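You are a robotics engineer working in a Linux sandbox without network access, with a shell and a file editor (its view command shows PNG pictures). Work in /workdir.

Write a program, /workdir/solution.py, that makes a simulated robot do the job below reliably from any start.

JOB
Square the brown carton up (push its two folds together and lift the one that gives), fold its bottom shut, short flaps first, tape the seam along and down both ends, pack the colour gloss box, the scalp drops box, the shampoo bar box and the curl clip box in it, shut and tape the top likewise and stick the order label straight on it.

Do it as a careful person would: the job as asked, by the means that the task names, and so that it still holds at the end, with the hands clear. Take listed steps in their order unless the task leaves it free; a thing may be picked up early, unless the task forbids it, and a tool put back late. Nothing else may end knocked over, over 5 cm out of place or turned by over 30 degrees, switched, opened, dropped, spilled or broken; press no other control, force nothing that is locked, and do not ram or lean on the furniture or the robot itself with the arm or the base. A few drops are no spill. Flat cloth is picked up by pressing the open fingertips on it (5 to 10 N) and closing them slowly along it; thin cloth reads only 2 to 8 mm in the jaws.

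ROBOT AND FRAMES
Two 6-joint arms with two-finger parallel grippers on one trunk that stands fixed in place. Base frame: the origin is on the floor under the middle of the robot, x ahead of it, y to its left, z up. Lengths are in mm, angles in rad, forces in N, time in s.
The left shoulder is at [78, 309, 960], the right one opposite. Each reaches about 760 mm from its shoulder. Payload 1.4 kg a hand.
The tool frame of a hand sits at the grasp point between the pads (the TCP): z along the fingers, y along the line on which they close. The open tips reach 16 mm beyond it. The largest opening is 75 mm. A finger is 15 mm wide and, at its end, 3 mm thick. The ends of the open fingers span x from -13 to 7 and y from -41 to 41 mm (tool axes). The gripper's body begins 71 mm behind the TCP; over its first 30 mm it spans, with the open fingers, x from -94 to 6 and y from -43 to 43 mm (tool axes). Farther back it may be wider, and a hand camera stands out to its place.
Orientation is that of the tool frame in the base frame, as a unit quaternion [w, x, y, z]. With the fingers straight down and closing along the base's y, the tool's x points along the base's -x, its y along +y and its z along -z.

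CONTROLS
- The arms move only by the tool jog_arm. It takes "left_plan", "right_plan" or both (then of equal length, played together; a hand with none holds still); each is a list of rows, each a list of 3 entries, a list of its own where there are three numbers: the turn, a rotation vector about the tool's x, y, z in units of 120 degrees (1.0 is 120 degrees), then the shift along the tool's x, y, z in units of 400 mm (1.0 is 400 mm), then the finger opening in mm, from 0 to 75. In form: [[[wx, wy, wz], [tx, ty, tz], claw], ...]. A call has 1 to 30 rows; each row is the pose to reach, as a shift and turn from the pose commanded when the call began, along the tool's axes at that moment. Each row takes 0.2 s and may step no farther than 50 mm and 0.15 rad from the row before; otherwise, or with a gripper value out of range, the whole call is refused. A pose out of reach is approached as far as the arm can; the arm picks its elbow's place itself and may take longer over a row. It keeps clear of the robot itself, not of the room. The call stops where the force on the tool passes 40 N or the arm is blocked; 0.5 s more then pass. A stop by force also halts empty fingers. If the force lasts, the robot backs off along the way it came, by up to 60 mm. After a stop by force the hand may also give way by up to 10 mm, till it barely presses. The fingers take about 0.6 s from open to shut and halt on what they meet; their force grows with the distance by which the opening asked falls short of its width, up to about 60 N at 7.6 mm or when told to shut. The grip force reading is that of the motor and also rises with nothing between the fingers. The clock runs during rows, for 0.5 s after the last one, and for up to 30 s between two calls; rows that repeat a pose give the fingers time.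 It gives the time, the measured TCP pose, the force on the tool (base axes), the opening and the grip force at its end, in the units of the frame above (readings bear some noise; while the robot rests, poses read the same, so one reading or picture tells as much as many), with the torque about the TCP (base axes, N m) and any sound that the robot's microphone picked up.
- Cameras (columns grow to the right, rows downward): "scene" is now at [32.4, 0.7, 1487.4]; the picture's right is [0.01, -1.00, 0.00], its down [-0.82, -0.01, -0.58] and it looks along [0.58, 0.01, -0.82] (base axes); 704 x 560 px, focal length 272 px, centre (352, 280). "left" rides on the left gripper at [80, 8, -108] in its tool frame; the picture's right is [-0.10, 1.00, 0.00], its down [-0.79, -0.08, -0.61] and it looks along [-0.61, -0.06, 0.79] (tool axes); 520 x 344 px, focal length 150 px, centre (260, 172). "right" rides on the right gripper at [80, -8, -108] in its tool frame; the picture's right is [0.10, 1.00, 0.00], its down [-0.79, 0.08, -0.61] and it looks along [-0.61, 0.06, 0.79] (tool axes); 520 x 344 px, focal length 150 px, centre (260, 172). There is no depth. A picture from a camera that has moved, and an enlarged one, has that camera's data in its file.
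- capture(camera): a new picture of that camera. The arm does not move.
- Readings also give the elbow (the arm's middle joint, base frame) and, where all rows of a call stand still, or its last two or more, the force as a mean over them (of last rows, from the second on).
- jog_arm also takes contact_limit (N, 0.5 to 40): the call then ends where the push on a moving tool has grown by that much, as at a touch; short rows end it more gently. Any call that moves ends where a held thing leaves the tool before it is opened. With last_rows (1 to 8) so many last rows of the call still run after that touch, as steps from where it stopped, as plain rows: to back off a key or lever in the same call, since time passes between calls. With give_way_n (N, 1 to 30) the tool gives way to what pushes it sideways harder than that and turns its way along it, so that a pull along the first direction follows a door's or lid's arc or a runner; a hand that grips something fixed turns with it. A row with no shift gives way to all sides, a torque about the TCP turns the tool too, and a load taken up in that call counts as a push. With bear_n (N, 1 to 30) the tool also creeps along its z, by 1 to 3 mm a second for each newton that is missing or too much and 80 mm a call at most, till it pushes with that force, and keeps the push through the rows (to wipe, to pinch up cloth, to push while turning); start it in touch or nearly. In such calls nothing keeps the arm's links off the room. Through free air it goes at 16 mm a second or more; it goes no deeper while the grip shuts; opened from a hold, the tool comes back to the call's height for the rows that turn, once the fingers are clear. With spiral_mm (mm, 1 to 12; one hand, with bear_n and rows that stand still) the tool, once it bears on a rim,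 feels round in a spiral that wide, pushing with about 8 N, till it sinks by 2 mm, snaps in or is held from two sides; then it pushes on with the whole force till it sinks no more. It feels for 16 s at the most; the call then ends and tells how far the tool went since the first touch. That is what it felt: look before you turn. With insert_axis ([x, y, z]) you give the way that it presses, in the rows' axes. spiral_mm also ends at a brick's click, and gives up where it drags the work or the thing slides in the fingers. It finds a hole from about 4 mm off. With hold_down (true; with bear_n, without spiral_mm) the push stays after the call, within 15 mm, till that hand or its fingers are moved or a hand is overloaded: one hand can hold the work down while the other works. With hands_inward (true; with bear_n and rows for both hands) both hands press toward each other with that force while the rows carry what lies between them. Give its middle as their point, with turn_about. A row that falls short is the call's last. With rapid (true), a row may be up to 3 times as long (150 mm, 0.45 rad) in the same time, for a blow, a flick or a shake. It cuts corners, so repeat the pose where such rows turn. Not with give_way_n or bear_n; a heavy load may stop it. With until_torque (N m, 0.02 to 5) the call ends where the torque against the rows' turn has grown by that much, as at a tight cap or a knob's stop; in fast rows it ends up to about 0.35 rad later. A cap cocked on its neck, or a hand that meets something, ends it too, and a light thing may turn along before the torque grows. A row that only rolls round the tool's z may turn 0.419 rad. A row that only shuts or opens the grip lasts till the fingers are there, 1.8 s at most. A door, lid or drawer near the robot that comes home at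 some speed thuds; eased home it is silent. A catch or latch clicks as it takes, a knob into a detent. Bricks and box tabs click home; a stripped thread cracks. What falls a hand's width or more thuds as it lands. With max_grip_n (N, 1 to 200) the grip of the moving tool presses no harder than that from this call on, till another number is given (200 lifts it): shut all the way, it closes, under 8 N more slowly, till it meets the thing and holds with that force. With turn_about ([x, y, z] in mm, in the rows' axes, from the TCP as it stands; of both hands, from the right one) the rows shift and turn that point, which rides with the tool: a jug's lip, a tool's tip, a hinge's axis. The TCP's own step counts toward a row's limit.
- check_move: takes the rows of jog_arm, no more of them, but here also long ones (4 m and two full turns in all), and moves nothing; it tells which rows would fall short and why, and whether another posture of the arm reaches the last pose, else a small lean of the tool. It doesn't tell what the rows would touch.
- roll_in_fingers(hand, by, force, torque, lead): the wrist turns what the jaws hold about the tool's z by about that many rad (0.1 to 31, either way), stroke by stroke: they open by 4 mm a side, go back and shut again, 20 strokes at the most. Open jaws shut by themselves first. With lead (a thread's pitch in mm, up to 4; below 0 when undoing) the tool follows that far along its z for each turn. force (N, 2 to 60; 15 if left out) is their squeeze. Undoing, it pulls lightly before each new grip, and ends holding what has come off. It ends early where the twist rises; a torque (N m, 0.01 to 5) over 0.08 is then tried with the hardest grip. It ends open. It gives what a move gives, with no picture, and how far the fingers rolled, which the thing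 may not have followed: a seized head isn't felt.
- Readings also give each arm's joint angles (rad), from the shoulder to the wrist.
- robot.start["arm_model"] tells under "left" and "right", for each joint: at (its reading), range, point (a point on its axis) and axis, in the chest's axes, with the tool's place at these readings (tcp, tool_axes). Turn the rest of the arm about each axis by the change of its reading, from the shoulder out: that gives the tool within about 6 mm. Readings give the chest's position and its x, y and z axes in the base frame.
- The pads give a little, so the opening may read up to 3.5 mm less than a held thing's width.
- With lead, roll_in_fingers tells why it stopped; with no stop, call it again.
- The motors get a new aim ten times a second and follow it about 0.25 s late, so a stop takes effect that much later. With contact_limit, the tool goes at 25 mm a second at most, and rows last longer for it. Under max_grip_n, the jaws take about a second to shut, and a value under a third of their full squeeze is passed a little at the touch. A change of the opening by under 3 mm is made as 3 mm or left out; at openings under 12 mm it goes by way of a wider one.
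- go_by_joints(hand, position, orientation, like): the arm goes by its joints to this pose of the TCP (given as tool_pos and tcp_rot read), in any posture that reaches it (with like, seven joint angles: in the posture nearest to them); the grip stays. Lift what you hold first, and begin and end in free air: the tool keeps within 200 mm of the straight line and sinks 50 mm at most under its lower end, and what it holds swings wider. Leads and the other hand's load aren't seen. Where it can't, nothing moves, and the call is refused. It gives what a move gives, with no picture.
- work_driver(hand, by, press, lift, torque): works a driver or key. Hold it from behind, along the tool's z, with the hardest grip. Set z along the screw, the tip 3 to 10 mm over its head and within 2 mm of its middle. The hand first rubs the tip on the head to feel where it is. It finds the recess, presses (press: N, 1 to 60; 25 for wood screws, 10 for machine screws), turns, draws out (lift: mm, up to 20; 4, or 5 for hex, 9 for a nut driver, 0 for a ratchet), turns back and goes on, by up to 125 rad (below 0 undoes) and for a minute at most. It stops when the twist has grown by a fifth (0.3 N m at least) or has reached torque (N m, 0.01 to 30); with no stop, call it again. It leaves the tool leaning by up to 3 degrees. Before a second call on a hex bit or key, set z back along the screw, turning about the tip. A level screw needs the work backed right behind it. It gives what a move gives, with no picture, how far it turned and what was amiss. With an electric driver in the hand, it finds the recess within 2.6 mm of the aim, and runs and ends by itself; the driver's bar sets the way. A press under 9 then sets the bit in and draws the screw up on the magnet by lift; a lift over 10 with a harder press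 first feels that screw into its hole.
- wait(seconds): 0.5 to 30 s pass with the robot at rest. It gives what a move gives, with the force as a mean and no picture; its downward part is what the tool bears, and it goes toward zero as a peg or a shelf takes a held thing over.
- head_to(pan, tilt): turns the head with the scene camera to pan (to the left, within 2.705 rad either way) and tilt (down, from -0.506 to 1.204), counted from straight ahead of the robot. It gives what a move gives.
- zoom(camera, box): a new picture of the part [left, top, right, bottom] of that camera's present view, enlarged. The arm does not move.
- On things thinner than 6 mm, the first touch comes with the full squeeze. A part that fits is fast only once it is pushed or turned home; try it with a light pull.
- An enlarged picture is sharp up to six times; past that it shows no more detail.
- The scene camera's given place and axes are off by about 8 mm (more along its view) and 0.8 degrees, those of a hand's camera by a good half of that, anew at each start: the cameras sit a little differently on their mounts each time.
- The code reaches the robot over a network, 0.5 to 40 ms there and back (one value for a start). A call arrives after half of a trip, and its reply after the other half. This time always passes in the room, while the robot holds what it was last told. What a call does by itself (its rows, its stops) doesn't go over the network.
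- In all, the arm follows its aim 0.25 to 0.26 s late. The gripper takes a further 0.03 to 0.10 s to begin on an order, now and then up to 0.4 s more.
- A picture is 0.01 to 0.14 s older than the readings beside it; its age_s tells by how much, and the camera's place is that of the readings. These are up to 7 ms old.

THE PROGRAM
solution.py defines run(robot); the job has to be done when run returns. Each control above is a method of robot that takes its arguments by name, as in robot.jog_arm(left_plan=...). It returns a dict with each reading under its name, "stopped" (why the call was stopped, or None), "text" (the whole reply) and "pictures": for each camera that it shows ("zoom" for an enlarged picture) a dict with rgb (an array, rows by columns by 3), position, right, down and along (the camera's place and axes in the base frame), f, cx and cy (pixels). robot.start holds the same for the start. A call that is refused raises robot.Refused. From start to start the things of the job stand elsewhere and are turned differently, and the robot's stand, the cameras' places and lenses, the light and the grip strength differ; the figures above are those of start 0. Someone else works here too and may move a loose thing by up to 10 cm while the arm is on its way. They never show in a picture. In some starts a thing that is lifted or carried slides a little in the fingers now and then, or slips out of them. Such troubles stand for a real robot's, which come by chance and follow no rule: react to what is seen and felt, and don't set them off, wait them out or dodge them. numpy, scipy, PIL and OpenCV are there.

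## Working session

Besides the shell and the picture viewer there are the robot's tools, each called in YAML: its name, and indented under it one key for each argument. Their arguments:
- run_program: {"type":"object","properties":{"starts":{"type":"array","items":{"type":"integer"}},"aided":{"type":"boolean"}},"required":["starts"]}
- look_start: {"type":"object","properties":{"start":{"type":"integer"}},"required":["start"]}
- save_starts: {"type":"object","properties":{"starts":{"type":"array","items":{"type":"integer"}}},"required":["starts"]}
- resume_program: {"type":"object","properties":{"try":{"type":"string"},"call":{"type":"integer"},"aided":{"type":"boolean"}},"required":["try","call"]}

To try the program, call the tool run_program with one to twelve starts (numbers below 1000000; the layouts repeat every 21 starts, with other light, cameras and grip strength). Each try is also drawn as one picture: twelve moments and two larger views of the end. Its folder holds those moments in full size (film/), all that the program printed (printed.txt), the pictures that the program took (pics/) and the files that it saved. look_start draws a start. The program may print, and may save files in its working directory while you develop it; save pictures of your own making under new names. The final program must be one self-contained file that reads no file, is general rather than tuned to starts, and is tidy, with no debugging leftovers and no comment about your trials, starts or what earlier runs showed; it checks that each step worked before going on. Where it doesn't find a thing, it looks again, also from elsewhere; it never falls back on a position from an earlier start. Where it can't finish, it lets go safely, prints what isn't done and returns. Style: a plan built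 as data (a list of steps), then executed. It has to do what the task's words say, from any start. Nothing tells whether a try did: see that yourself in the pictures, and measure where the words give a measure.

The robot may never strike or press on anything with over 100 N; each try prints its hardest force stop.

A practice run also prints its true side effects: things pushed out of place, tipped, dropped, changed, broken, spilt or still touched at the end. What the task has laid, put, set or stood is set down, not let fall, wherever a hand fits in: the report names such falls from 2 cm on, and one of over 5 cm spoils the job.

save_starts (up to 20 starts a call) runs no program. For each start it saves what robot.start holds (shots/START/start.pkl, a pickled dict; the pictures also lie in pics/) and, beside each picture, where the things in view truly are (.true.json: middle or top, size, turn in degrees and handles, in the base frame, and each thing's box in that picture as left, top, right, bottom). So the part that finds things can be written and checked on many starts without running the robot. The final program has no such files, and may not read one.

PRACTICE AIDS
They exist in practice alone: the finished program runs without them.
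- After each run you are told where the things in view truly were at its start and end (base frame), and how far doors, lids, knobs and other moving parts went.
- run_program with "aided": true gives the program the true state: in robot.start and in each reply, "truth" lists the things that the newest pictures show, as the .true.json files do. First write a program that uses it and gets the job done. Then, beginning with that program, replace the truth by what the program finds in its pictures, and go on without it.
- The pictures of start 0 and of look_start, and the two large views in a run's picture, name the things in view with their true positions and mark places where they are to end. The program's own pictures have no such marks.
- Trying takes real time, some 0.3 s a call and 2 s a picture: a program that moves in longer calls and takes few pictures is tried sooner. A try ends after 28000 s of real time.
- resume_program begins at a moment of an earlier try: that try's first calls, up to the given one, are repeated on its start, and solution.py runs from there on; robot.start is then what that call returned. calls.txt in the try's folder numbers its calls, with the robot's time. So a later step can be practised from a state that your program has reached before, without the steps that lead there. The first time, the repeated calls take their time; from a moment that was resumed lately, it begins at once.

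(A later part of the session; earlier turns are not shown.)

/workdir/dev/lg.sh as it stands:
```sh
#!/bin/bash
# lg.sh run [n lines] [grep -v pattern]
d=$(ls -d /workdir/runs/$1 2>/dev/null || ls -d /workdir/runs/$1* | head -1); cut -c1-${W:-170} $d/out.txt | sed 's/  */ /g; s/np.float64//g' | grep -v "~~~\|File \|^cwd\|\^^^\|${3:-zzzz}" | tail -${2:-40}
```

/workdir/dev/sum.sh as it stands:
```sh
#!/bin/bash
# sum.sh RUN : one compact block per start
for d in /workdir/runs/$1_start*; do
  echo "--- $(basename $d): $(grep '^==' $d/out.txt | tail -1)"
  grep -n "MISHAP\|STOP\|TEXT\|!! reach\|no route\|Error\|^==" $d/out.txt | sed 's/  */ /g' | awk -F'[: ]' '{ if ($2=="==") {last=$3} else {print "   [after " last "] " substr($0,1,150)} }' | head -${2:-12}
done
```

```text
truly, at the end (base frame, mm): brown carton middle [510.0, -120.0, 790.0], turned -72.0 degrees; scalp drops box middle [447.0, -96.0, 765.0], turned 17.0 degrees; shampoo bar box middle [385.0, -105.0, 798.0], turned -162.0 degrees; curl clip box middle [450.0, -85.0, 796.0], turned 16.0 degrees; order label middle [472.0, -142.0, 840.0], turned -162.0 degrees; red tape gun middle [581.0, -607.0, 769.0], turned 12.0 degrees; brown carton right wall middle [473.0, -253.0, 790.0], turned to 87.4 degrees (shut 90.0, open 0.0); brown carton right top flap middle [459.0, -218.0, 833.0], turned to 91.7 degrees (shut 90.0, open 0.0)
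truly, parts that move: brown carton left bottom flap turns from 90 (shut) to 0 (open) degrees: 0 at the start, -0.2 to 152.9 on the way, 89.7 at the end; brown carton front bottom flap turns from 90 (shut) to 0 (open) degrees: 0 at the start, -1.5 to 90.4 on the way, 90 at the end; brown carton left wall turns from 90 (shut) to 0 (open) degrees: 2 at the start, 2 to 135 on the way, 87.4 at the end; brown carton back bottom flap turns from 90 (shut) to 0 (open) degrees: 0 at the start, -10 to 90.3 on the way, 90 at the end; brown carton left top flap turns from 90 (shut) to 0 (open) degrees: 0 at the start, 0 to 105.6 on the way, 90 at the end; brown carton back wall turns from 90 (shut) to 0 (open) degrees: 178 at the start, 45 to 178 on the way, 92.6 at the end; brown carton back top flap turns from 90 (shut) to 0 (open) degrees: 0 at the start, -5.5 to 90.3 on the way, 90.2 at the end; brown carton front top flap turns from 90 (shut) to 0 (open) degrees: 0 at the start, -1.9 to 90.5 on the way, 90.3 at the end
room: no way to set the curl clip box aside
tlong: a hand has run into something or lost its hold

start 28: the program ran to its end; ended at 791 s after 425 calls; force stops 0; side effects: none; picture: runs/089_start28/film.png
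truly, at the start (base frame, mm): brown carton middle [364.0, -80.0, 742.0], turned -71.0 degrees; colour gloss box middle [395.0, 281.0, 758.0], turned -11.0 degrees; brown carton inside top [324.0, -93.0, 818.0], turned -71.0 degrees; scalp drops box middle [313.0, 119.0, 758.0], turned -169.0 degrees; shampoo bar box middle [514.0, 159.0, 755.0], turned 76.0 degrees; curl clip box middle [416.0, 136.0, 752.0], turned 53.0 degrees; order label middle [622.0, 126.0, 815.0], turned -110.0 degrees; brown carton left bottom flap middle [275.0, -73.0, 748.0], turned to 0.0 degrees (shut 90.0, open 0.0); brown carton front bottom flap middle [283.0, -108.0, 742.0], turned to 0.0 degrees (shut 90.0, open 0.0); brown carton left wall middle [353.0, -46.0, 748.0], turned to 2.0 degrees (shut 90.0, open 0.0); brown carton left top flap middle [431.0, -20.0, 748.0], turned to 0.0 degrees (shut 90.0, open 0.0); brown carton front top flap middle [446.0, -52.0, 742.0], turned to 0.0 degrees (shut 90.0, open 0.0); brown carton back bottom flap middle [331.0, -249.0, 751.0], turned to 0.0 degrees (shut 90.0, open 0.0); brown carton back wall middle [413.0, -222.0, 751.0], turned to 178.0 degrees (shut 90.0, open 0.0); brown carton back top flap middle [494.0, -194.0, 751.0], turned to 0.0 degrees (shut 90.0, open 0.0); label feeder middle [646.0, 117.0, 777.0], turned -110.0 degrees
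truly, at the end (base frame, mm): brown carton middle [364.0, -80.0, 742.0], turned -71.0 degrees; colour gloss box middle [395.0, 281.0, 758.0], turned -11.0 degrees; brown carton inside top [324.0, -93.0, 818.0], turned -71.0 degrees; scalp drops box middle [313.0, 119.0, 758.0], turned -169.0 degrees; shampoo bar box middle [514.0, 159.0, 755.0], turned 76.0 degrees; curl clip box middle [416.0, 136.0, 752.0], turned 53.0 degrees; order label middle [622.0, 126.0, 815.0], turned -110.0 degrees; red tape gun middle [464.0, -517.0, 769.0], turned 12.0 degrees; brown carton back bottom flap middle [331.0, -249.0, 751.0], turned to 0.0 degrees (shut 90.0, open 0.0)
truly, parts that move: brown carton left bottom flap turns from 90 (shut) to 0 (open) degrees: 0 at the start, 0 to 0 on the way, 0 at the end; brown carton front bottom flap turns from 90 (shut) to 0 (open) degrees: 0 at the start, 0 to 0 on the way, 0 at the end; brown carton left wall turns from 90 (shut) to 0 (open) degrees: 2 at the start, 2 to 2 on the way, 2 at the end; brown carton left top flap turns from 90 (shut) to 0 (open) degrees: 0 at the start, 0 to 0 on the way, 0 at the end; brown carton front top flap turns from 90 (shut) to 0 (open) degrees: 0 at the start, 0 to 0 on the way, 0 at the end; brown carton back bottom flap turns from 90 (shut) to 0 (open) degrees: 0 at the start, 0 to 0 on the way, 0 at the end; brown carton back wall turns from 90 (shut) to 0 (open) degrees: 178 at the start, 178 to 178 on the way, 178 at the end; brown carton back top flap turns from 90 (shut) to 0 (open) degrees: 0 at the start, 0 to 0 on the way, 0 at the end
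survey: the scalp drops box is not to be seen
survey: the scalp drops box is not to be seen
survey: the scalp drops box is not to be seen
survey: the scalp drops box is not to be seen
failed in survey

start 29: the program ran to its end; ended at 4709 s after 2280 calls; force stops 1, the hardest at 51 N; side effects: none; picture: runs/089_start29/film.png
truly, at the start (base frame, mm): colour gloss box middle [548.0, 307.0, 758.0], turned -98.0 degrees; brown carton inside top [457.0, -70.0, 818.0], turned -94.0 degrees; scalp drops box middle [446.0, 135.0, 758.0], turned -71.0 degrees; shampoo bar box middle [627.0, 165.0, 755.0], turned 176.0 degrees; curl clip box middle [608.0, 66.0, 752.0], turned 165.0 degrees; order label middle [714.0, 124.0, 815.0], turned -100.0 degrees; brown carton front bottom flap middle [413.0, -68.0, 742.0], turned to 0.0 degrees (shut 90.0, open 0.0); brown carton back bottom flap middle [404.0, -217.0, 751.0], turned to 0.0 degrees (shut 90.0, open 0.0); brown carton left bottom flap middle [419.0, -33.0, 748.0], turned to 0.0 degrees (shut 90.0, open 0.0); brown carton back wall middle [490.0, -222.0, 751.0], turned to 178.0 degrees (shut 90.0, open 0.0); brown carton left wall middle [501.0, -38.0, 748.0], turned to 2.0 degrees (shut 90.0, open 0.0); brown carton back top flap middle [576.0, -228.0, 751.0], turned to 0.0 degrees (shut 90.0, open 0.0); brown carton left top flap middle [583.0, -43.0, 748.0], turned to 0.0 degrees (shut 90.0, open 0.0); label feeder middle [739.0, 120.0, 777.0], turned -100.0 degrees
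truly, at the end (base frame, mm): brown carton middle [478.0, -142.0, 790.0], turned -87.0 degrees; colour gloss box middle [373.0, -105.0, 765.0], turned 3.0 degrees; brown carton inside top [402.0, -146.0, 748.0], turned -87.0 degrees; scalp drops box middle [426.0, -97.0, 765.0], turned 2.0 degrees; shampoo bar box middle [365.0, -87.0, 798.0], turned 1.0 degrees; curl clip box middle [430.0, -84.0, 796.0], turned -178.0 degrees; order label middle [714.0, 124.0, 815.0], turned -100.0 degrees; red tape gun middle [497.0, -558.0, 769.0], turned 38.0 degrees; brown carton right wall middle [408.0, -258.0, 790.0], turned to 90.1 degrees (shut 90.0, open 0.0); brown carton right top flap middle [406.0, -219.0, 834.0], turned to 90.0 degrees (shut 90.0, open 0.0)
truly, parts that move: brown carton front bottom flap turns from 90 (shut) to 0 (open) degrees: 0 at the start, -4.2 to 90.5 on the way, 90 at the end; brown carton back bottom flap turns from 90 (shut) to 0 (open) degrees: 0 at the start, -9.8 to 90.4 on the way, 90 at the end; brown carton left bottom flap turns from 90 (shut) to 0 (open) degrees: 0 at the start, 0 to 153.1 on the way, 89.7 at the end; brown carton back wall turns from 90 (shut) to 0 (open) degrees: 178 at the start, 45 to 178 on the way, 89.9 at the end; brown carton left wall turns from 90 (shut) to 0 (open) degrees: 2 at the start, 2 to 135 on the way, 90.1 at the end; brown carton back top flap turns from 90 (shut) to 0 (open) degrees: 0 at the start, -3.4 to 90.3 on the way, 89.9 at the end; brown carton left top flap turns from 90 (shut) to 0 (open) degrees: 0 at the start, -2.6 to 105.8 on the way, 89.7 at the end; brown carton front top flap turns from 90 (shut) to 0 (open) degrees: 0 at the start, -2.2 to 90.3 on the way, 89.8 at the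 end
long: the long flaps do not fold
long: the long flaps do not fold
scalp: no way to pack the scalp drops box
tlong: a hand has run into something or lost its hold
tape4: the long flaps do not shut
tape4: the long flaps do not shut
tape4: the long flaps do not shut
tape4: the long flaps do not fold
failed in tape4

start 30: the program ran to its end; ended at 1880 s after 1016 calls; force stops 0; side effects: none; picture: runs/089_start30/film.png
truly, at the start (base frame, mm): brown carton middle [540.0, -145.0, 742.0], turned -90.0 degrees; colour gloss box middle [542.0, 198.0, 758.0], turned 113.0 degrees; brown carton inside top [498.0, -145.0, 818.0], turned -90.0 degrees; scalp drops box middle [455.0, 95.0, 758.0], turned -90.0 degrees; shampoo bar box middle [383.0, 22.0, 755.0], turned -166.0 degrees; curl clip box middle [595.0, 79.0, 752.0], turned -109.0 degrees; order label middle [690.0, 80.0, 815.0], turned -90.0 degrees; brown carton front bottom flap middle [454.0, -145.0, 742.0], turned to 0.0 degrees (shut 90.0, open 0.0); brown carton left bottom flap middle [458.0, -110.0, 748.0], turned to 0.0 degrees (shut 90.0, open 0.0); brown carton back bottom flap middle [454.0, -295.0, 751.0], turned to 0.0 degrees (shut 90.0, open 0.0); brown carton left wall middle [540.0, -110.0, 748.0], turned to 2.0 degrees (shut 90.0, open 0.0); brown carton back wall middle [540.0, -295.0, 751.0], turned to 178.0 degrees (shut 90.0, open 0.0); brown carton left top flap middle [622.0, -110.0, 748.0], turned to 0.0 degrees (shut 90.0, open 0.0); brown carton back top flap middle [626.0, -295.0, 751.0], turned to 0.0 degrees (shut 90.0, open 0.0)
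truly, at the end (base frame, mm): brown carton middle [477.0, -61.0, 902.0], turned 153.0 degrees; colour gloss box middle [518.0, -60.0, 768.0], turned 63.0 degrees; scalp drops box middle [455.0, 102.0, 758.0], turned -86.0 degrees; shampoo bar box middle [519.0, 285.0, 755.0], turned -92.0 degrees; curl clip box middle [464.0, 359.0, 752.0], turned -83.0 degrees; order label middle [690.0, 80.0, 815.0], turned -90.0 degrees; red tape gun middle [525.0, -531.0, 769.0], turned 39.0 degrees
truly, parts that move: brown carton front bottom flap turns from 90 (shut) to 0 (open) degrees: 0 at the start, -3.6 to 90.4 on the way, 90.2 at the end; brown carton left bottom flap turns from 90 (shut) to 0 (open) degrees: 0 at the start, 0 to 152 on the way, 89.9 at the end; brown carton back bottom flap turns from 90 (shut) to 0 (open) degrees: 0 at the start, -8.7 to 90.4 on the way, 90.2 at the end; brown carton left wall turns from 90 (shut) to 0 (open) degrees: 2 at the start, 2 to 135 on the way, 92.2 at the end; brown carton back wall turns from 90 (shut) to 0 (open) degrees: 178 at the start, 45 to 178 on the way, 87.8 at the end; brown carton left top flap turns from 90 (shut) to 0 (open) degrees: 0 at the start, -5.4 to 1.3 on the way, 1.2 at the end; brown carton back top flap turns from 90 (shut) to 0 (open) degrees: 0 at the start, -3.5 to 5.3 on the way, -0.7 at the end; brown carton front top flap turns from 90 (shut) to 0 (open) degrees: 0 at the start, -2.3 to 2.6 on the way, 1.2 at the end
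survey: an arm was held up on its way
tape1: the carton does not get to its place
scalp: the fingers do not get round the scalp drops box
scalp: no way to turn the carton
scalp: no way to turn the carton
scalp: no way to turn the carton
failed in scalp

start 31: the program ran to its end; ended at 515 s after 292 calls; force stops 0; side effects: po carton left bottom is still touched; po carton right bottom is still touched; picture: runs/089_start31/film.png
truly, at the start (base frame, mm): brown carton middle [463.0, -290.0, 742.0], turned -99.0 degrees; colour gloss box middle [404.0, 154.0, 758.0], turned 67.0 degrees; brown carton inside top [421.0, -283.0, 818.0], turned -99.0 degrees; scalp drops box middle [380.0, 30.0, 758.0], turned -87.0 degrees; shampoo bar box middle [424.0, -55.0, 755.0], turned -167.0 degrees; curl clip box middle [517.0, 58.0, 752.0], turned -87.0 degrees; order label middle [606.0, -13.0, 815.0], turned -84.0 degrees; brown carton left bottom flap middle [387.0, -242.0, 748.0], turned to 0.0 degrees (shut 90.0, open 0.0); brown carton front bottom flap middle [378.0, -276.0, 742.0], turned to 0.0 degrees (shut 90.0, open 0.0); brown carton left wall middle [469.0, -255.0, 748.0], turned to 2.0 degrees (shut 90.0, open 0.0); brown carton back bottom flap middle [354.0, -424.0, 751.0], turned to 0.0 degrees (shut 90.0, open 0.0); brown carton back wall middle [439.0, -438.0, 751.0], turned to 178.0 degrees (shut 90.0, open 0.0); brown carton left top flap middle [550.0, -268.0, 748.0], turned to 0.0 degrees (shut 90.0, open 0.0); brown carton front top flap middle [548.0, -304.0, 742.0], turned to 0.0 degrees (shut 90.0, open 0.0); brown carton back top flap middle [524.0, -452.0, 751.0], turned to 0.0 degrees (shut 90.0, open 0.0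)
truly, at the end (base frame, mm): brown carton middle [331.0, -133.0, 864.0], turned -74.0 degrees; colour gloss box middle [404.0, 154.0, 758.0], turned 67.0 degrees; brown carton inside top [405.0, -112.0, 906.0], turned -74.0 degrees; scalp drops box middle [415.0, 239.0, 758.0], turned -100.0 degrees; curl clip box middle [615.0, 144.0, 752.0], turned -105.0 degrees; order label middle [606.0, -13.0, 815.0], turned -84.0 degrees; brown carton right bottom flap middle [430.0, -191.0, 887.0], turned to 123.1 degrees (shut 90.0, open 0.0); brown carton left bottom flap middle [382.0, -41.0, 892.0], turned to 115.5 degrees (shut 90.0, open 0.0); brown carton right wall middle [438.0, -222.0, 864.0], turned to 87.3 degrees (shut 90.0, open 0.0); brown carton left wall middle [374.0, -8.0, 864.0], turned to 87.3 degrees (shut 90.0, open 0.0); brown carton front bottom flap middle [330.0, -134.0, 950.0], turned to -1.5 degrees (shut 90.0, open 0.0); brown carton back wall middle [480.0, -97.0, 864.0], turned to 92.7 degrees (shut 90.0, open 0.0); brown carton back bottom flap middle [481.0, -96.0, 950.0], turned to -1.5 degrees (shut 90.0, open 0.0); brown carton right top flap middle [437.0, -222.0, 782.0], turned to -0.0 degrees (shut 90.0, open 0.0); brown carton left top flap middle [374.0, -8.0, 782.0], turned to 0.0 degrees (shut 90.0, open 0.0); brown carton front top flap middle [332.0, -133.0, 778.0], turned to 1.2 degrees (shut 90.0, open 0.0)
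truly, parts that move: brown carton left bottom flap turns from 90 (shut) to 0 (open) degrees: 0 at the start, 0 to 154 on the way, 115.5 at the end; brown carton front bottom flap turns from 90 (shut) to 0 (open) degrees: 0 at the start, -4.1 to 1.1 on the way, -1.5 at the end; brown carton left wall turns from 90 (shut) to 0 (open) degrees: 2 at the start, 2 to 135 on the way, 87.3 at the end; brown carton back bottom flap turns from 90 (shut) to 0 (open) degrees: 0 at the start, -10.2 to 0.9 on the way, -1.5 at the end; brown carton back wall turns from 90 (shut) to 0 (open) degrees: 178 at the start, 45 to 178 on the way, 92.7 at the end; brown carton left top flap turns from 90 (shut) to 0 (open) degrees: 0 at the start, 0 to 0 on the way, 0 at the end; brown carton front top flap turns from 90 (shut) to 0 (open) degrees: 0 at the start, 0 to 2.4 on the way, 1.2 at the end; brown carton back top flap turns from 90 (shut) to 0 (open) degrees: 0 at the start, 0 to 0.1 on the way, 0.1 at the end
short: the arms are in each other's way
failed in short

start 32: the program ran to its end; ended at 724 s after 399 calls; force stops 0; side effects: none; picture: runs/089_start32/film.png
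truly, at the start (base frame, mm): colour gloss box middle [488.0, 174.0, 758.0], turned -136.0 degrees; brown carton inside top [398.0, -195.0, 818.0], turned -90.0 degrees; scalp drops box middle [355.0, 45.0, 758.0], turned -90.0 degrees; shampoo bar box middle [340.0, -27.0, 755.0], turned -90.0 degrees; curl clip box middle [450.0, -51.0, 752.0], turned 83.0 degrees; order label middle [590.0, 30.0, 815.0], turned -90.0 degrees; brown carton front bottom flap middle [354.0, -195.0, 742.0], turned to 0.0 degrees (shut 90.0, open 0.0); brown carton left bottom flap middle [358.0, -160.0, 748.0], turned to 0.0 degrees (shut 90.0, open 0.0); brown carton back bottom flap middle [354.0, -345.0, 751.0], turned to 0.0 degrees (shut 90.0, open 0.0); brown carton left wall middle [440.0, -160.0, 748.0], turned to 2.0 degrees (shut 90.0, open 0.0); brown carton back wall middle [440.0, -345.0, 751.0], turned to 178.0 degrees (shut 90.0, open 0.0); brown carton left top flap middle [522.0, -160.0, 748.0], turned to 0.0 degrees (shut 90.0, open 0.0); brown carton front top flap middle [526.0, -195.0, 742.0], turned to 0.0 degrees (shut 90.0, open 0.0); brown carton back top flap middle [526.0, -345.0, 751.0], turned to 0.0 degrees (shut 90.0, open 0.0); label feeder middle [616.0, 30.0, 777.0], turned -90.0 degrees
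truly, at the end (base frame, mm): brown carton middle [440.0, -195.0, 742.0], turned -90.0 degrees; colour gloss box middle [488.0, 174.0, 758.0], turned -136.0 degrees; brown carton inside top [398.0, -195.0, 818.0], turned -90.0 degrees; scalp drops box middle [355.0, 45.0, 758.0], turned -90.0 degrees; shampoo bar box middle [340.0, -27.0, 755.0], turned -90.0 degrees; curl clip box middle [450.0, -51.0, 752.0], turned 83.0 degrees; order label middle [590.0, 30.0, 815.0], turned -90.0 degrees; brown carton back bottom flap middle [354.0, -345.0, 751.0], turned to 0.0 degrees (shut 90.0, open 0.0); red tape gun middle [464.0, -586.0, 769.0], turned 10.0 degrees; brown carton back wall middle [440.0, -345.0, 751.0], turned to 178.0 degrees (shut 90.0, open 0.0)
truly, parts that move: brown carton front bottom flap turns from 90 (shut) to 0 (open) degrees: 0 at the start, 0 to 0 on the way, 0 at the end; brown carton left bottom flap turns from 90 (shut) to 0 (open) degrees: 0 at the start, 0 to 0 on the way, 0 at the end; brown carton back bottom flap turns from 90 (shut) to 0 (open) degrees: 0 at the start, 0 to 0 on the way, 0 at the end; brown carton left wall turns from 90 (shut) to 0 (open) degrees: 2 at the start, 2 to 2 on the way, 2 at the end; brown carton back wall turns from 90 (shut) to 0 (open) degrees: 178 at the start, 178 to 178 on the way, 178 at the end; brown carton left top flap turns from 90 (shut) to 0 (open) degrees: 0 at the start, 0 to 0 on the way, 0 at the end; brown carton front top flap turns from 90 (shut) to 0 (open) degrees: 0 at the start, 0 to 0 on the way, 0 at the end; brown carton back top flap turns from 90 (shut) to 0 (open) degrees: 0 at the start, 0 to 0 on the way, 0 at the end
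survey: the carton is not to be seen
survey: the carton is not to be seen
survey: an arm was held up on its way
survey: the carton is not to be seen
failed in survey
```

```bash
cd /workdir; cat /tmp/all.log; dev/sum.sh 089 14
```

```text
1 8 carries 5 warn == gunback done #743 t=1561.6 cpu=0.3
0 9 carries 4 warn == gunback done #781 t=1606.8 cpu=0.3
3 8 carries 6 warn == gunback done #732 t=1519.9 cpu=0.3
2 8 carries 9 warn == gunback done #733 t=1533.0 cpu=0.3
4 8 carries 12 warn == gunback done #747 t=1568.0 cpu=0.3
5 9 carries 12 warn == gunback done #762 t=1586.3 cpu=0.2
6 failed in room 2 carries 0 warn solution.Failed: no way to set the curl clip box aside
7 8 carries 8 warn == gunback done #734 t=1542.5 cpu=0.3
8 9 carries 10 warn == gunback done #762 t=1595.7 cpu=0.4
9 10 carries 16 warn == gunback done #766 t=1589.3 cpu=0.3
10 9 carries 8 warn == gunback done #774 t=1595.5 cpu=0.2
11 9 carries 6 warn == gunback done #791 t=1636.8 cpu=0.3
12 7 carries 16 warn == gunback done #725 t=1532.0 cpu=0.3
13 9 carries 6 warn == gunback done #778 t=1625.5 cpu=0.3
14 8 carries 11 warn == gunback done #849 t=1570.8 cpu=0.3
15 8 carries 11 warn == gunback done #838 t=1543.9 cpu=0.2
16 9 carries 3 warn == gunback done #863 t=1597.2 cpu=0.3
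18 8 carries 5 warn == gunback done #830 t=1538.5 cpu=0.2
17 8 carries 10 warn == gunback done #845 t=1572.6 cpu=0.3
19 9 carries 9 warn == gunback done #891 t=1658.4 cpu=0.2
--- 089_start21: == survey done #98 t=161.3 cpu=43.5
   [after ] 2: !! reach left 0.0
   [after ] 3: !! reach right -0.0
   [after ] 4: !! reach right 0.02
   [after survey] 41: !! reach left 0.01
   [after survey] 72:MISHAP room no way to set the curl clip box aside # 203
   [after survey] 99:MISHAP room no way to set the curl clip box aside # 247
   [after survey] 128:MISHAP room no way to set the curl clip box aside # 292
   [after survey] 156:MISHAP room no way to set the curl clip box aside # 336
--- 089_start22: == room done #212 t=362.3 cpu=3.6
   [after ] 2: !! reach left 0.0
   [after ] 3: !! reach right -0.0
   [after ] 5:MISHAP survey an arm was held up on its way # 68
   [after ] 6: !! reach left 0.0
   [after ] 7: !! reach right -0.0
   [after ] 8: !! reach right 0.02
   [after room] 67: STOP 255 stopped in row 3 (left hand): the force on the tool passed its limit at 40 N (the readings are from after the stop); the commanded pose i
   [after room] 68:MISHAP square a hand has run into something or lost its hold # 255
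   [after room] 80:MISHAP square the fold does not lift # 293
   [after room] 101:MISHAP square the fold does not lift # 343
   [after room] 123: STOP 383 stopped in row 3 (left hand): the force on the tool passed its limit at 40 N (the readings are from after the stop); the commanded pose 
   [after room] 124:MISHAP square a hand has run into something or lost its hold # 383
--- 089_start23: == gunback done #1469 t=2911.3 cpu=0.7
   [after ] 2: !! reach left 0.0
   [after ] 3: !! reach right -0.0
   [after ] 5:MISHAP survey an arm was held up on its way # 68
   [after ] 6: !! reach left 0.0
   [after ] 7: !! reach right -0.0
   [after ] 9: !! reach right 0.02
   [after room] 75:MISHAP square the carton does not stay square # 291
   [after square] 101: no route left [(25, 14), (0, 17)] 2 1 [1.25, 0.57, 2.1, -0.05, 2.07, -0.26] [1.26, 0.41, 2.8, -1.39, 2.18, -1.26]
   [after short] 149: !! reach right -0.01
   [after short] 173: !! reach right -0.01
   [after long] 257: !! reach right -0.01
   [after tape1] 307: !! reach right -0.01
   [after tshort] 497: no route left [(38, 172), (35, 22)] 10 1 [-1.15, 0.22, 1.5, 1.42, 1.57, -0.1] [1.29, 0.74, 1.49, 0.17, 2.0, -1.5]
   [after tshort] 498: no route left [(38, 172), (35, 22)] 10 1 [-1.15, 0.22, 1.5, 1.42, 1.57, -0.1] [1.29, 0.74, 1.49, 0.17, 2.0, -1.5]
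--- 089_start24: == stand done #403 t=714.7 cpu=7.4
   [after ] 2: !! reach left 0.0
   [after ] 3: !! reach right -0.0
   [after ] 5:MISHAP survey an arm was held up on its way # 68
   [after ] 6: !! reach left 0.0
   [after ] 7: !! reach right -0.0
   [after ] 9: !! reach right 0.02
   [after room] 60: STOP 246 stopped in row 3 (left hand): the force on the tool passed its limit at 40 N (the readings are from after the stop); the commanded pose i
   [after room] 61:MISHAP square a hand has run into something or lost its hold # 246
   [after room] 73: STOP 290 stopped in row 16 (left hand): the force on the tool passed its limit at 50 N (the readings are from after the stop); the commanded pose 
   [after room] 74:MISHAP square a hand has run into something or lost its hold # 290
   [after room] 95:MISHAP square the fold does not lift # 344
   [after stand] 157:MISHAP short the short flaps do not stay down # 455
   [after stand] 162:MISHAP short the flap is not in the fingers # 476
   [after stand] 167:MISHAP short the flap is not in the fingers # 499
--- 089_start25: == gunback done #1496 t=3031.7 cpu=3.5
   [after ] 2: !! reach left 0.0
   [after ] 3: !! reach right -0.0
   [after ] 5: !! reach right 0.02
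   [after survey] 41: !! reach left -0.0
   [after room] 68:MISHAP square the fold does not lift # 204
   [after short] 166: !! reach right 0.02
   [after short] 229: !! reach right -0.01
   [after long] 284: !! reach right 0.01
   [after tape1] 337: !! reach right 0.02
   [after colour] 415: !! reach left -0.0
   [after tshort] 590: no route left [(1, 27), (1, 176)] 1 10 [1.18, 0.8, 1.6, -0.23, 2.07, -1.7] [-1.16, 0.21, 1.52, 1.4, 1.57, -0.11]
   [after tshort] 637: no route left [(1, 28), (1, 176)] 1 10 [1.15, 0.79, 1.42, 0.15, 1.9, -1.61] [-1.16, 0.21, 1.52, 1.4, 1.57, -0.11]
   [after tshort] 663: no route left [(0, 15), (1, 176)] 2 10 [1.16, 0.7, 1.89, -0.43, 2.05, 0.38] [-1.16, 0.21, 1.52, 1.4, 1.57, -0.11]
   [after tape4] 757: !! reach right -0.01
--- 089_start26: == gunback done #1389 t=2769.7 cpu=0.6
   [after ] 2: !! reach left 0.0
   [after ] 3: !! reach right -0.0
   [after ] 5: !! reach right 0.02
   [after stand] 134: !! reach left 0.02
   [after short] 146: !! reach left 0.01
   [after long] 229: !! reach right -0.0
   [after tape1] 280: !! reach right -0.0
   [after tape1] 281: STOP 590 stopped in row 17 (right hand): the held thing left the tool; the commanded pose is now the measured one
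   [after tape1] 282: TEXT 590 heard: thud
   [after tape1] 283:MISHAP tape2 a hand has run into something or lost its hold # 590
   [after shampoo] 400: !! reach left 0.01
   [after tshort] 466: !! reach left 0.01
   [after tshort] 467: STOP 903 stopped in row 30 (left hand): the arm was blocked; the commanded pose is now the measured one
   [after tshort] 468:MISHAP tlong a hand has run into something or lost its hold # 903
--- 089_start27: == gunback done #1432 t=2925.7 cpu=0.7
   [after ] 2: !! reach left 0.0
   [after ] 3: !! reach right -0.0
   [after ] 4: !! reach right 0.02
   [after survey] 68:MISHAP room no way to set the curl clip box aside # 201
   [after short] 160: !! reach left 0.01
   [after short] 179: no route left [(0, 14), (1, 176)] 3 10 [1.22, 0.53, 1.81, -0.15, 2.1, -0.11] [-1.15, 0.2, 1.54, 1.4, 1.57, -0.1]
   [after long] 240: !! reach right -0.0
   [after tape1] 293: !! reach right -0.0
   [after tshort] 469: no route left [(1, 176), (35, 13)] 10 1 [-1.15, 0.2, 1.54, 1.4, 1.57, -0.1] [1.33, 0.82, 1.55, -0.14, 2.19, -1.59]
   [after tshort] 470: no route left [(1, 176), (35, 13)] 10 1 [-1.15, 0.2, 1.54, 1.4, 1.57, -0.1] [1.33, 0.82, 1.55, -0.14, 2.19, -1.59]
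   [after tshort] 494: no route left [(1, 27), (1, 176)] 1 10 [1.24, 0.83, 1.55, -0.18, 2.12, -1.66] [-1.15, 0.2, 1.54, 1.4, 1.57, -0.1]
   [after tshort] 516: no route left [(1, 21), (35, 17)] 8 1 [0.49, 0.72, 1.73, 0.43, 0.99, 1.09] [1.32, 0.82, 1.56, -0.15, 2.18, -1.6]
   [after tshort] 517: no route left [(1, 21), (35, 17)] 8 1 [0.49, 0.72, 1.73, 0.43, 0.99, 1.09] [1.32, 0.82, 1.56, -0.15, 2.18, -1.6]
   [after tshort] 536: TEXT 986 left hand out of reach, approached as far as the arm can: row 1 (row 1: the arm would meet the other arm; short by 6.0 mm and 0.017 rad)
--- 089_start28: 
   [after ] 2: !! reach left 0.0
   [after ] 3: !! reach right -0.0
   [after ] 5: !! reach right 0.02
   [after ] 13:MISHAP survey the scalp drops box is not to be seen # 98
   [after ] 14: !! reach left 0.01
   [after ] 15: !! reach right -0.0
   [after ] 23:MISHAP survey the scalp drops box is not to be seen # 204
   [after ] 24: !! reach left 0.01
   [after ] 25: !! reach right -0.0
   [after ] 34:MISHAP survey the scalp drops box is not to be seen # 310
   [after ] 35: !! reach left 0.01
   [after ] 36: !! reach right -0.0
   [after ] 45:MISHAP survey the scalp drops box is not to be seen # 416
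--- 089_start29: == tape3 done #1612 t=3329.5 cpu=17.2
   [after ] 2: !! reach left 0.0
   [after ] 3: !! reach right -0.0
   [after ] 4: !! reach right 0.02
   [after short] 122: !! reach left -0.0
   [after short] 142: no route left [(0, 17), (1, 176)] 3 10 [1.26, 0.55, 1.83, -0.17, 2.13, -0.6] [-1.17, 0.17, 1.57, 1.39, 1.57, -0.12]
   [after short] 227:MISHAP long the long flaps do not fold # 434
   [after short] 310:MISHAP long the long flaps do not fold # 594
   [after long] 409: !! reach right -0.0
   [after tape1] 461: !! reach right -0.0
   [after colour] 538:MISHAP scalp no way to pack the scalp drops box # 1063
   [after tshort] 727: no route left [(1, 22), (1, 25)] 8 1 [0.51, 0.65, 1.75, 0.52, 1.21, 1.6] [1.3, 0.79, 1.62, -0.19, 2.16, -1.62]
   [after tshort] 728: no route left [(1, 22), (1, 25)] 8 1 [0.51, 0.65, 1.75, 0.52, 1.21, 1.6] [1.3, 0.79, 1.62, -0.19, 2.16, -1.62]
   [after tshort] 775: no route left [(1, 25), (1, 25)] 8 1 [0.51, 0.65, 1.75, 0.52, 1.21, 1.6] [1.29, 0.79, 1.61, -0.19, 2.16, -1.62]
   [after tshort] 788: TEXT 1443 left hand out of reach, approached as far as the arm can: row 1 (row 1: the arm would meet the other arm; short by 34.0 mm and 0.07 rad
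--- 089_start30: == colour done #947 t=1747.4 cpu=11.7
   [after ] 2: !! reach left 0.0
   [after ] 3: !! reach right -0.0
   [after ] 5:MISHAP survey an arm was held up on its way # 68
   [after ] 6: !! reach left 0.0
   [after ] 7: !! reach right -0.0
   [after ] 9: !! reach right 0.02
   [after stand] 125: !! reach left 0.0
   [after short] 137: !! reach left 0.02
   [after short] 138: !! reach right -0.0
   [after short] 164: !! reach left 0.02
   [after short] 165: !! reach right -0.0
   [after short] 197: !! reach right 0.02
   [after long] 273:MISHAP tape1 the carton does not get to its place # 581
   [after long] 325: !! reach right -0.0
--- 089_start31: == stand done #249 t=460.4 cpu=6.7
   [after ] 2: !! reach left 0.0
   [after ] 3: !! reach right -0.0
   [after ] 4: !! reach right 0.02
   [after stand] 111: TEXT 270 left hand out of reach, approached as far as the arm can: row 1 (row 1: the arm would meet the other arm; short by 11.0 mm and 0.035 rad
   [after stand] 112: TEXT 271 left hand out of reach, approached as far as the arm can: row 1 (row 1: the arm would meet the other arm; short by 23.0 mm and 0.035 rad
   [after stand] 113: TEXT 272 left hand out of reach, approached as far as the arm can: row 1 (row 1: the arm would meet the other arm; short by 22.0 mm and 0.035 rad
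   [after stand] 114: TEXT 273 left hand out of reach, approached as far as the arm can: row 1 (row 1: the arm would meet the other arm; short by 19.0 mm and 0.035 rad
   [after stand] 122: TEXT 283 right hand out of reach, approached as far as the arm can: row 3 (row 3: the arm would meet the other arm; short by 4.0 mm and 0.0 rad)
   [after stand] 123:MISHAP short the arms are in each other's way # 283
   [after stand] 124: TEXT 286 left hand out of reach, approached as far as the arm can: row 1 (row 1: the arm would meet the other arm; short by 5.0 mm and 0.035 rad)
   [after stand] 125: TEXT 286 right hand out of reach, approached as far as the arm can: row 1 (row 1: the arm would meet the other arm; short by 12.0 mm and 0.017 ra
   [after stand] 126: TEXT 289 left hand out of reach, approached as far as the arm can: row 1 (row 1: the arm would meet the other arm; short by 5.0 mm and 0.035 rad)
   [after stand] 127: TEXT 289 right hand out of reach, approached as far as the arm can: row 1 (row 1: the arm would meet the other arm; short by 14.0 mm and 0.017 ra
   [after stand] 128: TEXT 292 left hand out of reach, approached as far as the arm can: row 1 (row 1: the arm would meet the other arm; short by 6.0 mm and 0.035 rad)
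--- 089_start32: 
   [after ] 2: !! reach left 0.0
   [after ] 3: !! reach right -0.0
   [after ] 5: !! reach right 0.02
   [after ] 18:MISHAP survey the carton is not to be seen # 98
   [after ] 19: !! reach left 0.0
   [after ] 20: !! reach right -0.01
   [after ] 22: !! reach right 0.02
   [after ] 35:MISHAP survey the carton is not to be seen # 205
   [after ] 36: !! reach left 0.0
   [after ] 37: !! reach right -0.01
   [after ] 39:MISHAP survey an arm was held up on its way # 282
   [after ] 40: !! reach left 0.0
   [after ] 41: !! reach right -0.01
   [after ] 43: !! reach right 0.01
```

```bash
cd /workdir && ls -ld --time-style=full-iso runs/089* solution.py /tmp/all.log | cut -c30-; for k in 22 28 32; do echo "== $k"; W=200 dev/lg.sh 089_start$k 60 | head -30; done
```

```text
91 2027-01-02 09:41:49.912243255 +0000 /tmp/all.log
96 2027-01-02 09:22:54.864188993 +0000 runs/089_start21
96 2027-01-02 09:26:09.920198318 +0000 runs/089_start22
96 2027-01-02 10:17:26.644345404 +0000 runs/089_start23
96 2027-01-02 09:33:27.580219241 +0000 runs/089_start24
96 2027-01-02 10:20:12.864353351 +0000 runs/089_start25
96 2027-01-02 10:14:55.092338159 +0000 runs/089_start26
96 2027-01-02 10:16:58.248344047 +0000 runs/089_start27
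96 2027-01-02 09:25:43.824197070 +0000 runs/089_start28
96 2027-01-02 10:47:36.900431946 +0000 runs/089_start29
96 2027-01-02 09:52:31.640273934 +0000 runs/089_start30
96 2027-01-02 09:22:55.828189039 +0000 runs/089_start31
96 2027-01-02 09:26:37.520199637 +0000 runs/089_start32
21 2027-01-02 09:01:06.953669990 +0000 solution.py
== 22
 seen #247 [ 410.8 -122.9 747. ] psi=74.7 ang=2.7 s=[0.57, 0.57] moved=[-0.4 -4.4] -0.3
 TRUE #247 [ 411.7 -125.6 746.5] psi=74.6 ang=2.0 up=[0. 0.1] n=10
 STOP 255 stopped in row 3 (left hand): the force on the tool passed its limit at 40 N (the readings are from after the stop); the commanded pose is now the measured one
MISHAP square a hand has run into something or lost its hold # 255
 seen #267 [ 410.8 -123. 747.1] psi=74.7 ang=2.7 s=[0.57, 0.57, 0.57, 0.57, 0.23, 0.21, 0.26, 0.18] moved=[ 0. -0.1] -0.0
 TRUE #267 [ 411.6 -125.1 747.3] psi=74.2 ang=2.7 up=[-0. -0.] n=2
 seen #268 [ 410.8 -123. 747.1] psi=74.7 ang=2.7 s=[0.57, 0.57] moved=[0. 0.] 0.0
 TRUE #268 [ 411.6 -125.1 747.3] psi=74.2 ang=2.7 up=[-0. -0.] n=2
 ?? #274 l e=[ 6.4 -9.6 6.8] p=[300.7 -23.3 769. ] q=[1.09, 0.51, 2.4, -0.48, 1.78, -0.7] dq=[0.3 0. 0.6 2.1 0.3 0.1] cmd=[-0.5 -1.3 -0.7 -0.8 -0.9 -0.7] apart=237 trunk=27
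 table #275 t=496.5 l tip=[302.4 -24.3 745.7] e=[ 0.4 -3.2 5.4] re=[-1.3 -0.7 -0.1] w=0.0
 press #287 t=510.9 l tip=[315.2 -25.2 747.7] e=[-2. -0.2 -0.9] re=[ 0.3 0.3 -0.3] w=0.0
 touch #291 t=516.4 r tip=[ 369.7 -292.8 739.8] e=[5.3 1.1 5.8] re=[-0.3 -1.1 0.1] w=0.0
 lift #292 t=521.1 r tip=[ 365.3 -272.6 798.7] e=[-1.7 10.6 7.6] re=[ 3. 0.2 -0.3] w=0.0
 seen #293 [ 418.1 -108.6 747. ] psi=73.4 ang=2.7 s=[0.52, 0.45, 0.51] moved=[5.9 9.2] -1.3
 TRUE #293 [ 418.7 -111.2 746.5] psi=73.2 ang=2.0 up=[0. 0.1] n=10
MISHAP square the fold does not lift # 293
 seen #305 [ 418.2 -108.5 747.2] psi=73.1 ang=2.8 s=[0.57, 0.57, 0.57, 0.57, 0.23, 0.21, 0.22, 0.21] moved=[0.1 0.2] -0.4
 TRUE #305 [ 418.5 -111.5 747.4] psi=72.5 ang=2.8 up=[-0. -0.] n=2
 seen #306 [ 418.2 -108.5 747.2] psi=73.1 ang=2.8 s=[0.57, 0.57] moved=[0. 0.] 0.0
 TRUE #306 [ 418.5 -111.5 747.4] psi=72.5 ang=2.8 up=[-0. -0.] n=2
lay [ 418.2 -108.5 73.1] -> [ 428.2 -118.5 75. ] 0.73
aim 1.0 [('l', 1.0, [0.0, 0.0, -1.0], [-0.87, -0.5, 0.0]), ('r', 1.0, [0.0, 0.0, -1.0], [-1.0, 0.0, 0.0])]
 ?? #312 l e=[-4.3 2.4 -2.8] p=[445.2 2.7 771.4] q=[0.57, 1.13, 0.92, 1.11, 1.57, 1.1] dq=[-0.1 -0.1 -0.5 -0.5 -0. -0. ] cmd=[-0.5 1.2 0.6 0.9 1.1 0.7] apart=108 trunk=99
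 press #313 t=568.3 l tip=[447.2 3. 751.9] e=[-2.2 2.5 1.7] re=[ 0.8 0.4 -0. ] w=0.0
 press #313 t=568.3 r tip=[ 379.5 -219.2 750.6] e=[-2.6 -0.6 0.5] re=[-0.2 0.3 0. ] w=0.0
 slid #314 t=569.8 l tip=[448.6 -4.6 752.3] e=[-6.8 3.9 2.1] re=[ 0.6 1.3 -0.2] w=0.0
 slid #314 t=569.8 r tip=[ 388. -226.6 750.8] e=[-7.6 2.9 0.6] re=[ 0.2 1.2 -0.1] w=0.0
 seen #317 [ 424.3 -113.8 747.2] psi=74.1 ang=2.8 s=[0.57, 0.57] moved=[-3.9 4.7] -0.9
 TRUE #317 [ 425.5 -116.7 746.5] psi=74.0 ang=2.0 up=[0. 0.1] n=10
 ?? #324 l e=[-6.6 9.1 -4.3] p=[302.4 5.8 757.9] q=[1.04, 0.5, 2.44, -0.44, 1.75, -0.75] dq=[-0.2 0.4 -1. -1.5 -0.2 -0. ] cmd=[-1. 2.2 -2.2 -4.3 -1.4 -0.7] apart=257 trunk=29
== 28
 !! reach left 0.0
 !! reach right -0.0
 ?? #67 r e=[ 3. 4.3 -24.3] p=[ 581.5 -5.9 1094.4] q=[0.76, 0.86, 0.66, 0.87, 2.85, 1.83] dq=[-0.1 -0.9 -3. 2.2 0.3 0.9] cmd=[-0.5 0.5 -1.7 0.8 1.2 1.6] apart=352 trunk=131
 !! reach right 0.02
met [1002 298 227 157 2040 1919 1044 1810 368 823 1458 1392 455 1505 1740 1923 1194 1747 2008 1579 2202 1180 1615]
rises [-5.2 -5.6 -5.4 -4.1]
 confirm [ 603.6 -176.3 -0.6] 0.76
 confirm [ 756.4 -252.1 2. ] 1.08
 confirm [628.1 119.6 -20. ] 1.25
 confirm [ 466.5 -522. 10.6] 0.86
 confirm [405.4 276.5 -12.7] 1.1
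MISHAP survey the scalp drops box is not to be seen # 98
 !! reach left 0.01
 !! reach right -0.0
met [ 983 266 270 131 1986 1988 1165 1856 337 674 1762 1007 395 1288 1575 1903 1242 1668 2163 1700 2021 1254 1590]
rises [-0.4 -2.4 -1. 0.4]
 confirm [ 599.7 -177.8 -0.3] 0.77
 confirm [ 752.8 -253.6 2.1] 1.11
 confirm [625. 117.7 -20.1] 1.28
 confirm [ 463.7 -524.6 11.1] 0.87
 confirm [402.5 274.8 -12.8] 0.99
MISHAP survey the scalp drops box is not to be seen # 204
 !! reach left 0.01
 !! reach right -0.0
 ?? #280 r e=[ 3.4 2.7 -24.3] p=[ 579.3 -11. 1098.7] q=[0.76, 0.87, 0.64, 0.9, 2.85, 1.85] dq=[ 0.1 -1.5 -1.7 0.7 0.3 0.2] cmd=[-0.3 -0.1 -0.4 -0.7 1.3 0.9] apart=358 trunk=134
met [ 885 266 276 140 1984 1942 1236 1871 309 726 1623 784 434 1485 1447 1838 1225 1715 2219 1553 2055 1129 1696]
rises [ 1.4 -2.9 -2.1 -0.7]
 confirm [ 599.4 -182.3 -0.4] 0.82
 confirm [ 753.1 -254.8 2.1] 1.09
 confirm [625. 117.1 -20. ] 1.28
== 32
 !! reach left 0.0
 !! reach right -0.0
 ?? #67 r e=[ 4.5 3.5 -21.4] p=[ 583. -6.6 1097.2] q=[0.76, 0.87, 0.62, 0.9, 2.85, 1.84] dq=[ 0.1 -2. -0.4 0.6 0. 0.6] cmd=[-0.4 -0.6 0.9 -0.8 1. 1.3] apart=352 trunk=129
 !! reach right 0.02
met [ 952 273 260 639 1781 1643 1469 1924 307 924 1344 1363 523 1336 1324 1905 1179 1405 1786 1565 1602 1390 1398]
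rises [-1.4 0.3 -0. -0.9]
 confirm [ 591.1 -269.9 0.2] 0.69
 confirm [ 762.4 -288.7 -0.1] 1.02
 confirm [582.2 30.2 -0.4] 1.36
 confirm [ 456. -584. 9.4] 0.93
 confirm [481.7 174.3 42.9] 1.15
 confirm [348.4 46. -90.3] 1.02
 confirm [333. -25.1 -90.2] 0.98
 confirm [443.4 -50.8 81.9] 1.17
 confirm [ 355.6 -270.9 90.6] 0.44
 confirm [772.9 105.2 88.4] 0.37
MISHAP survey the carton is not to be seen # 98
 !! reach left 0.0
 !! reach right -0.01
 ?? #174 r e=[ 3.3 2. -22.6] p=[ 580.1 -5.3 1096.9] q=[0.76, 0.87, 0.63, 0.9, 2.85, 1.84] dq=[ 0.1 -1.7 -1.1 0.3 -0.2 0.4] cmd=[-0.4 -0.3 0.2 -1.1 0.8 1.1] apart=346 trunk=130
 !! reach right 0.02
met [ 922 260 290 638 1530 1555 1308 1932 322 875 1111 1461 467 1353 1257 1770 1082 1266 1625 1427 1486 1137 1384]
rises [ 0.3 2. 0.2 -0.3]
 confirm [ 592.7 -269.3 0.1] 0.71
 confirm [ 764.4 -288.9 0. ] 1.0
 confirm [583.1 30.9 -0.2] 1.31
 confirm [ 457.6 -584.3 9.2] 0.92
 confirm [482.4 174.6 43. ] 1.14
 confirm [349.6 46.6 -90.5] 0.99
 confirm [334.5 -24.8 -90. ] 0.93
```

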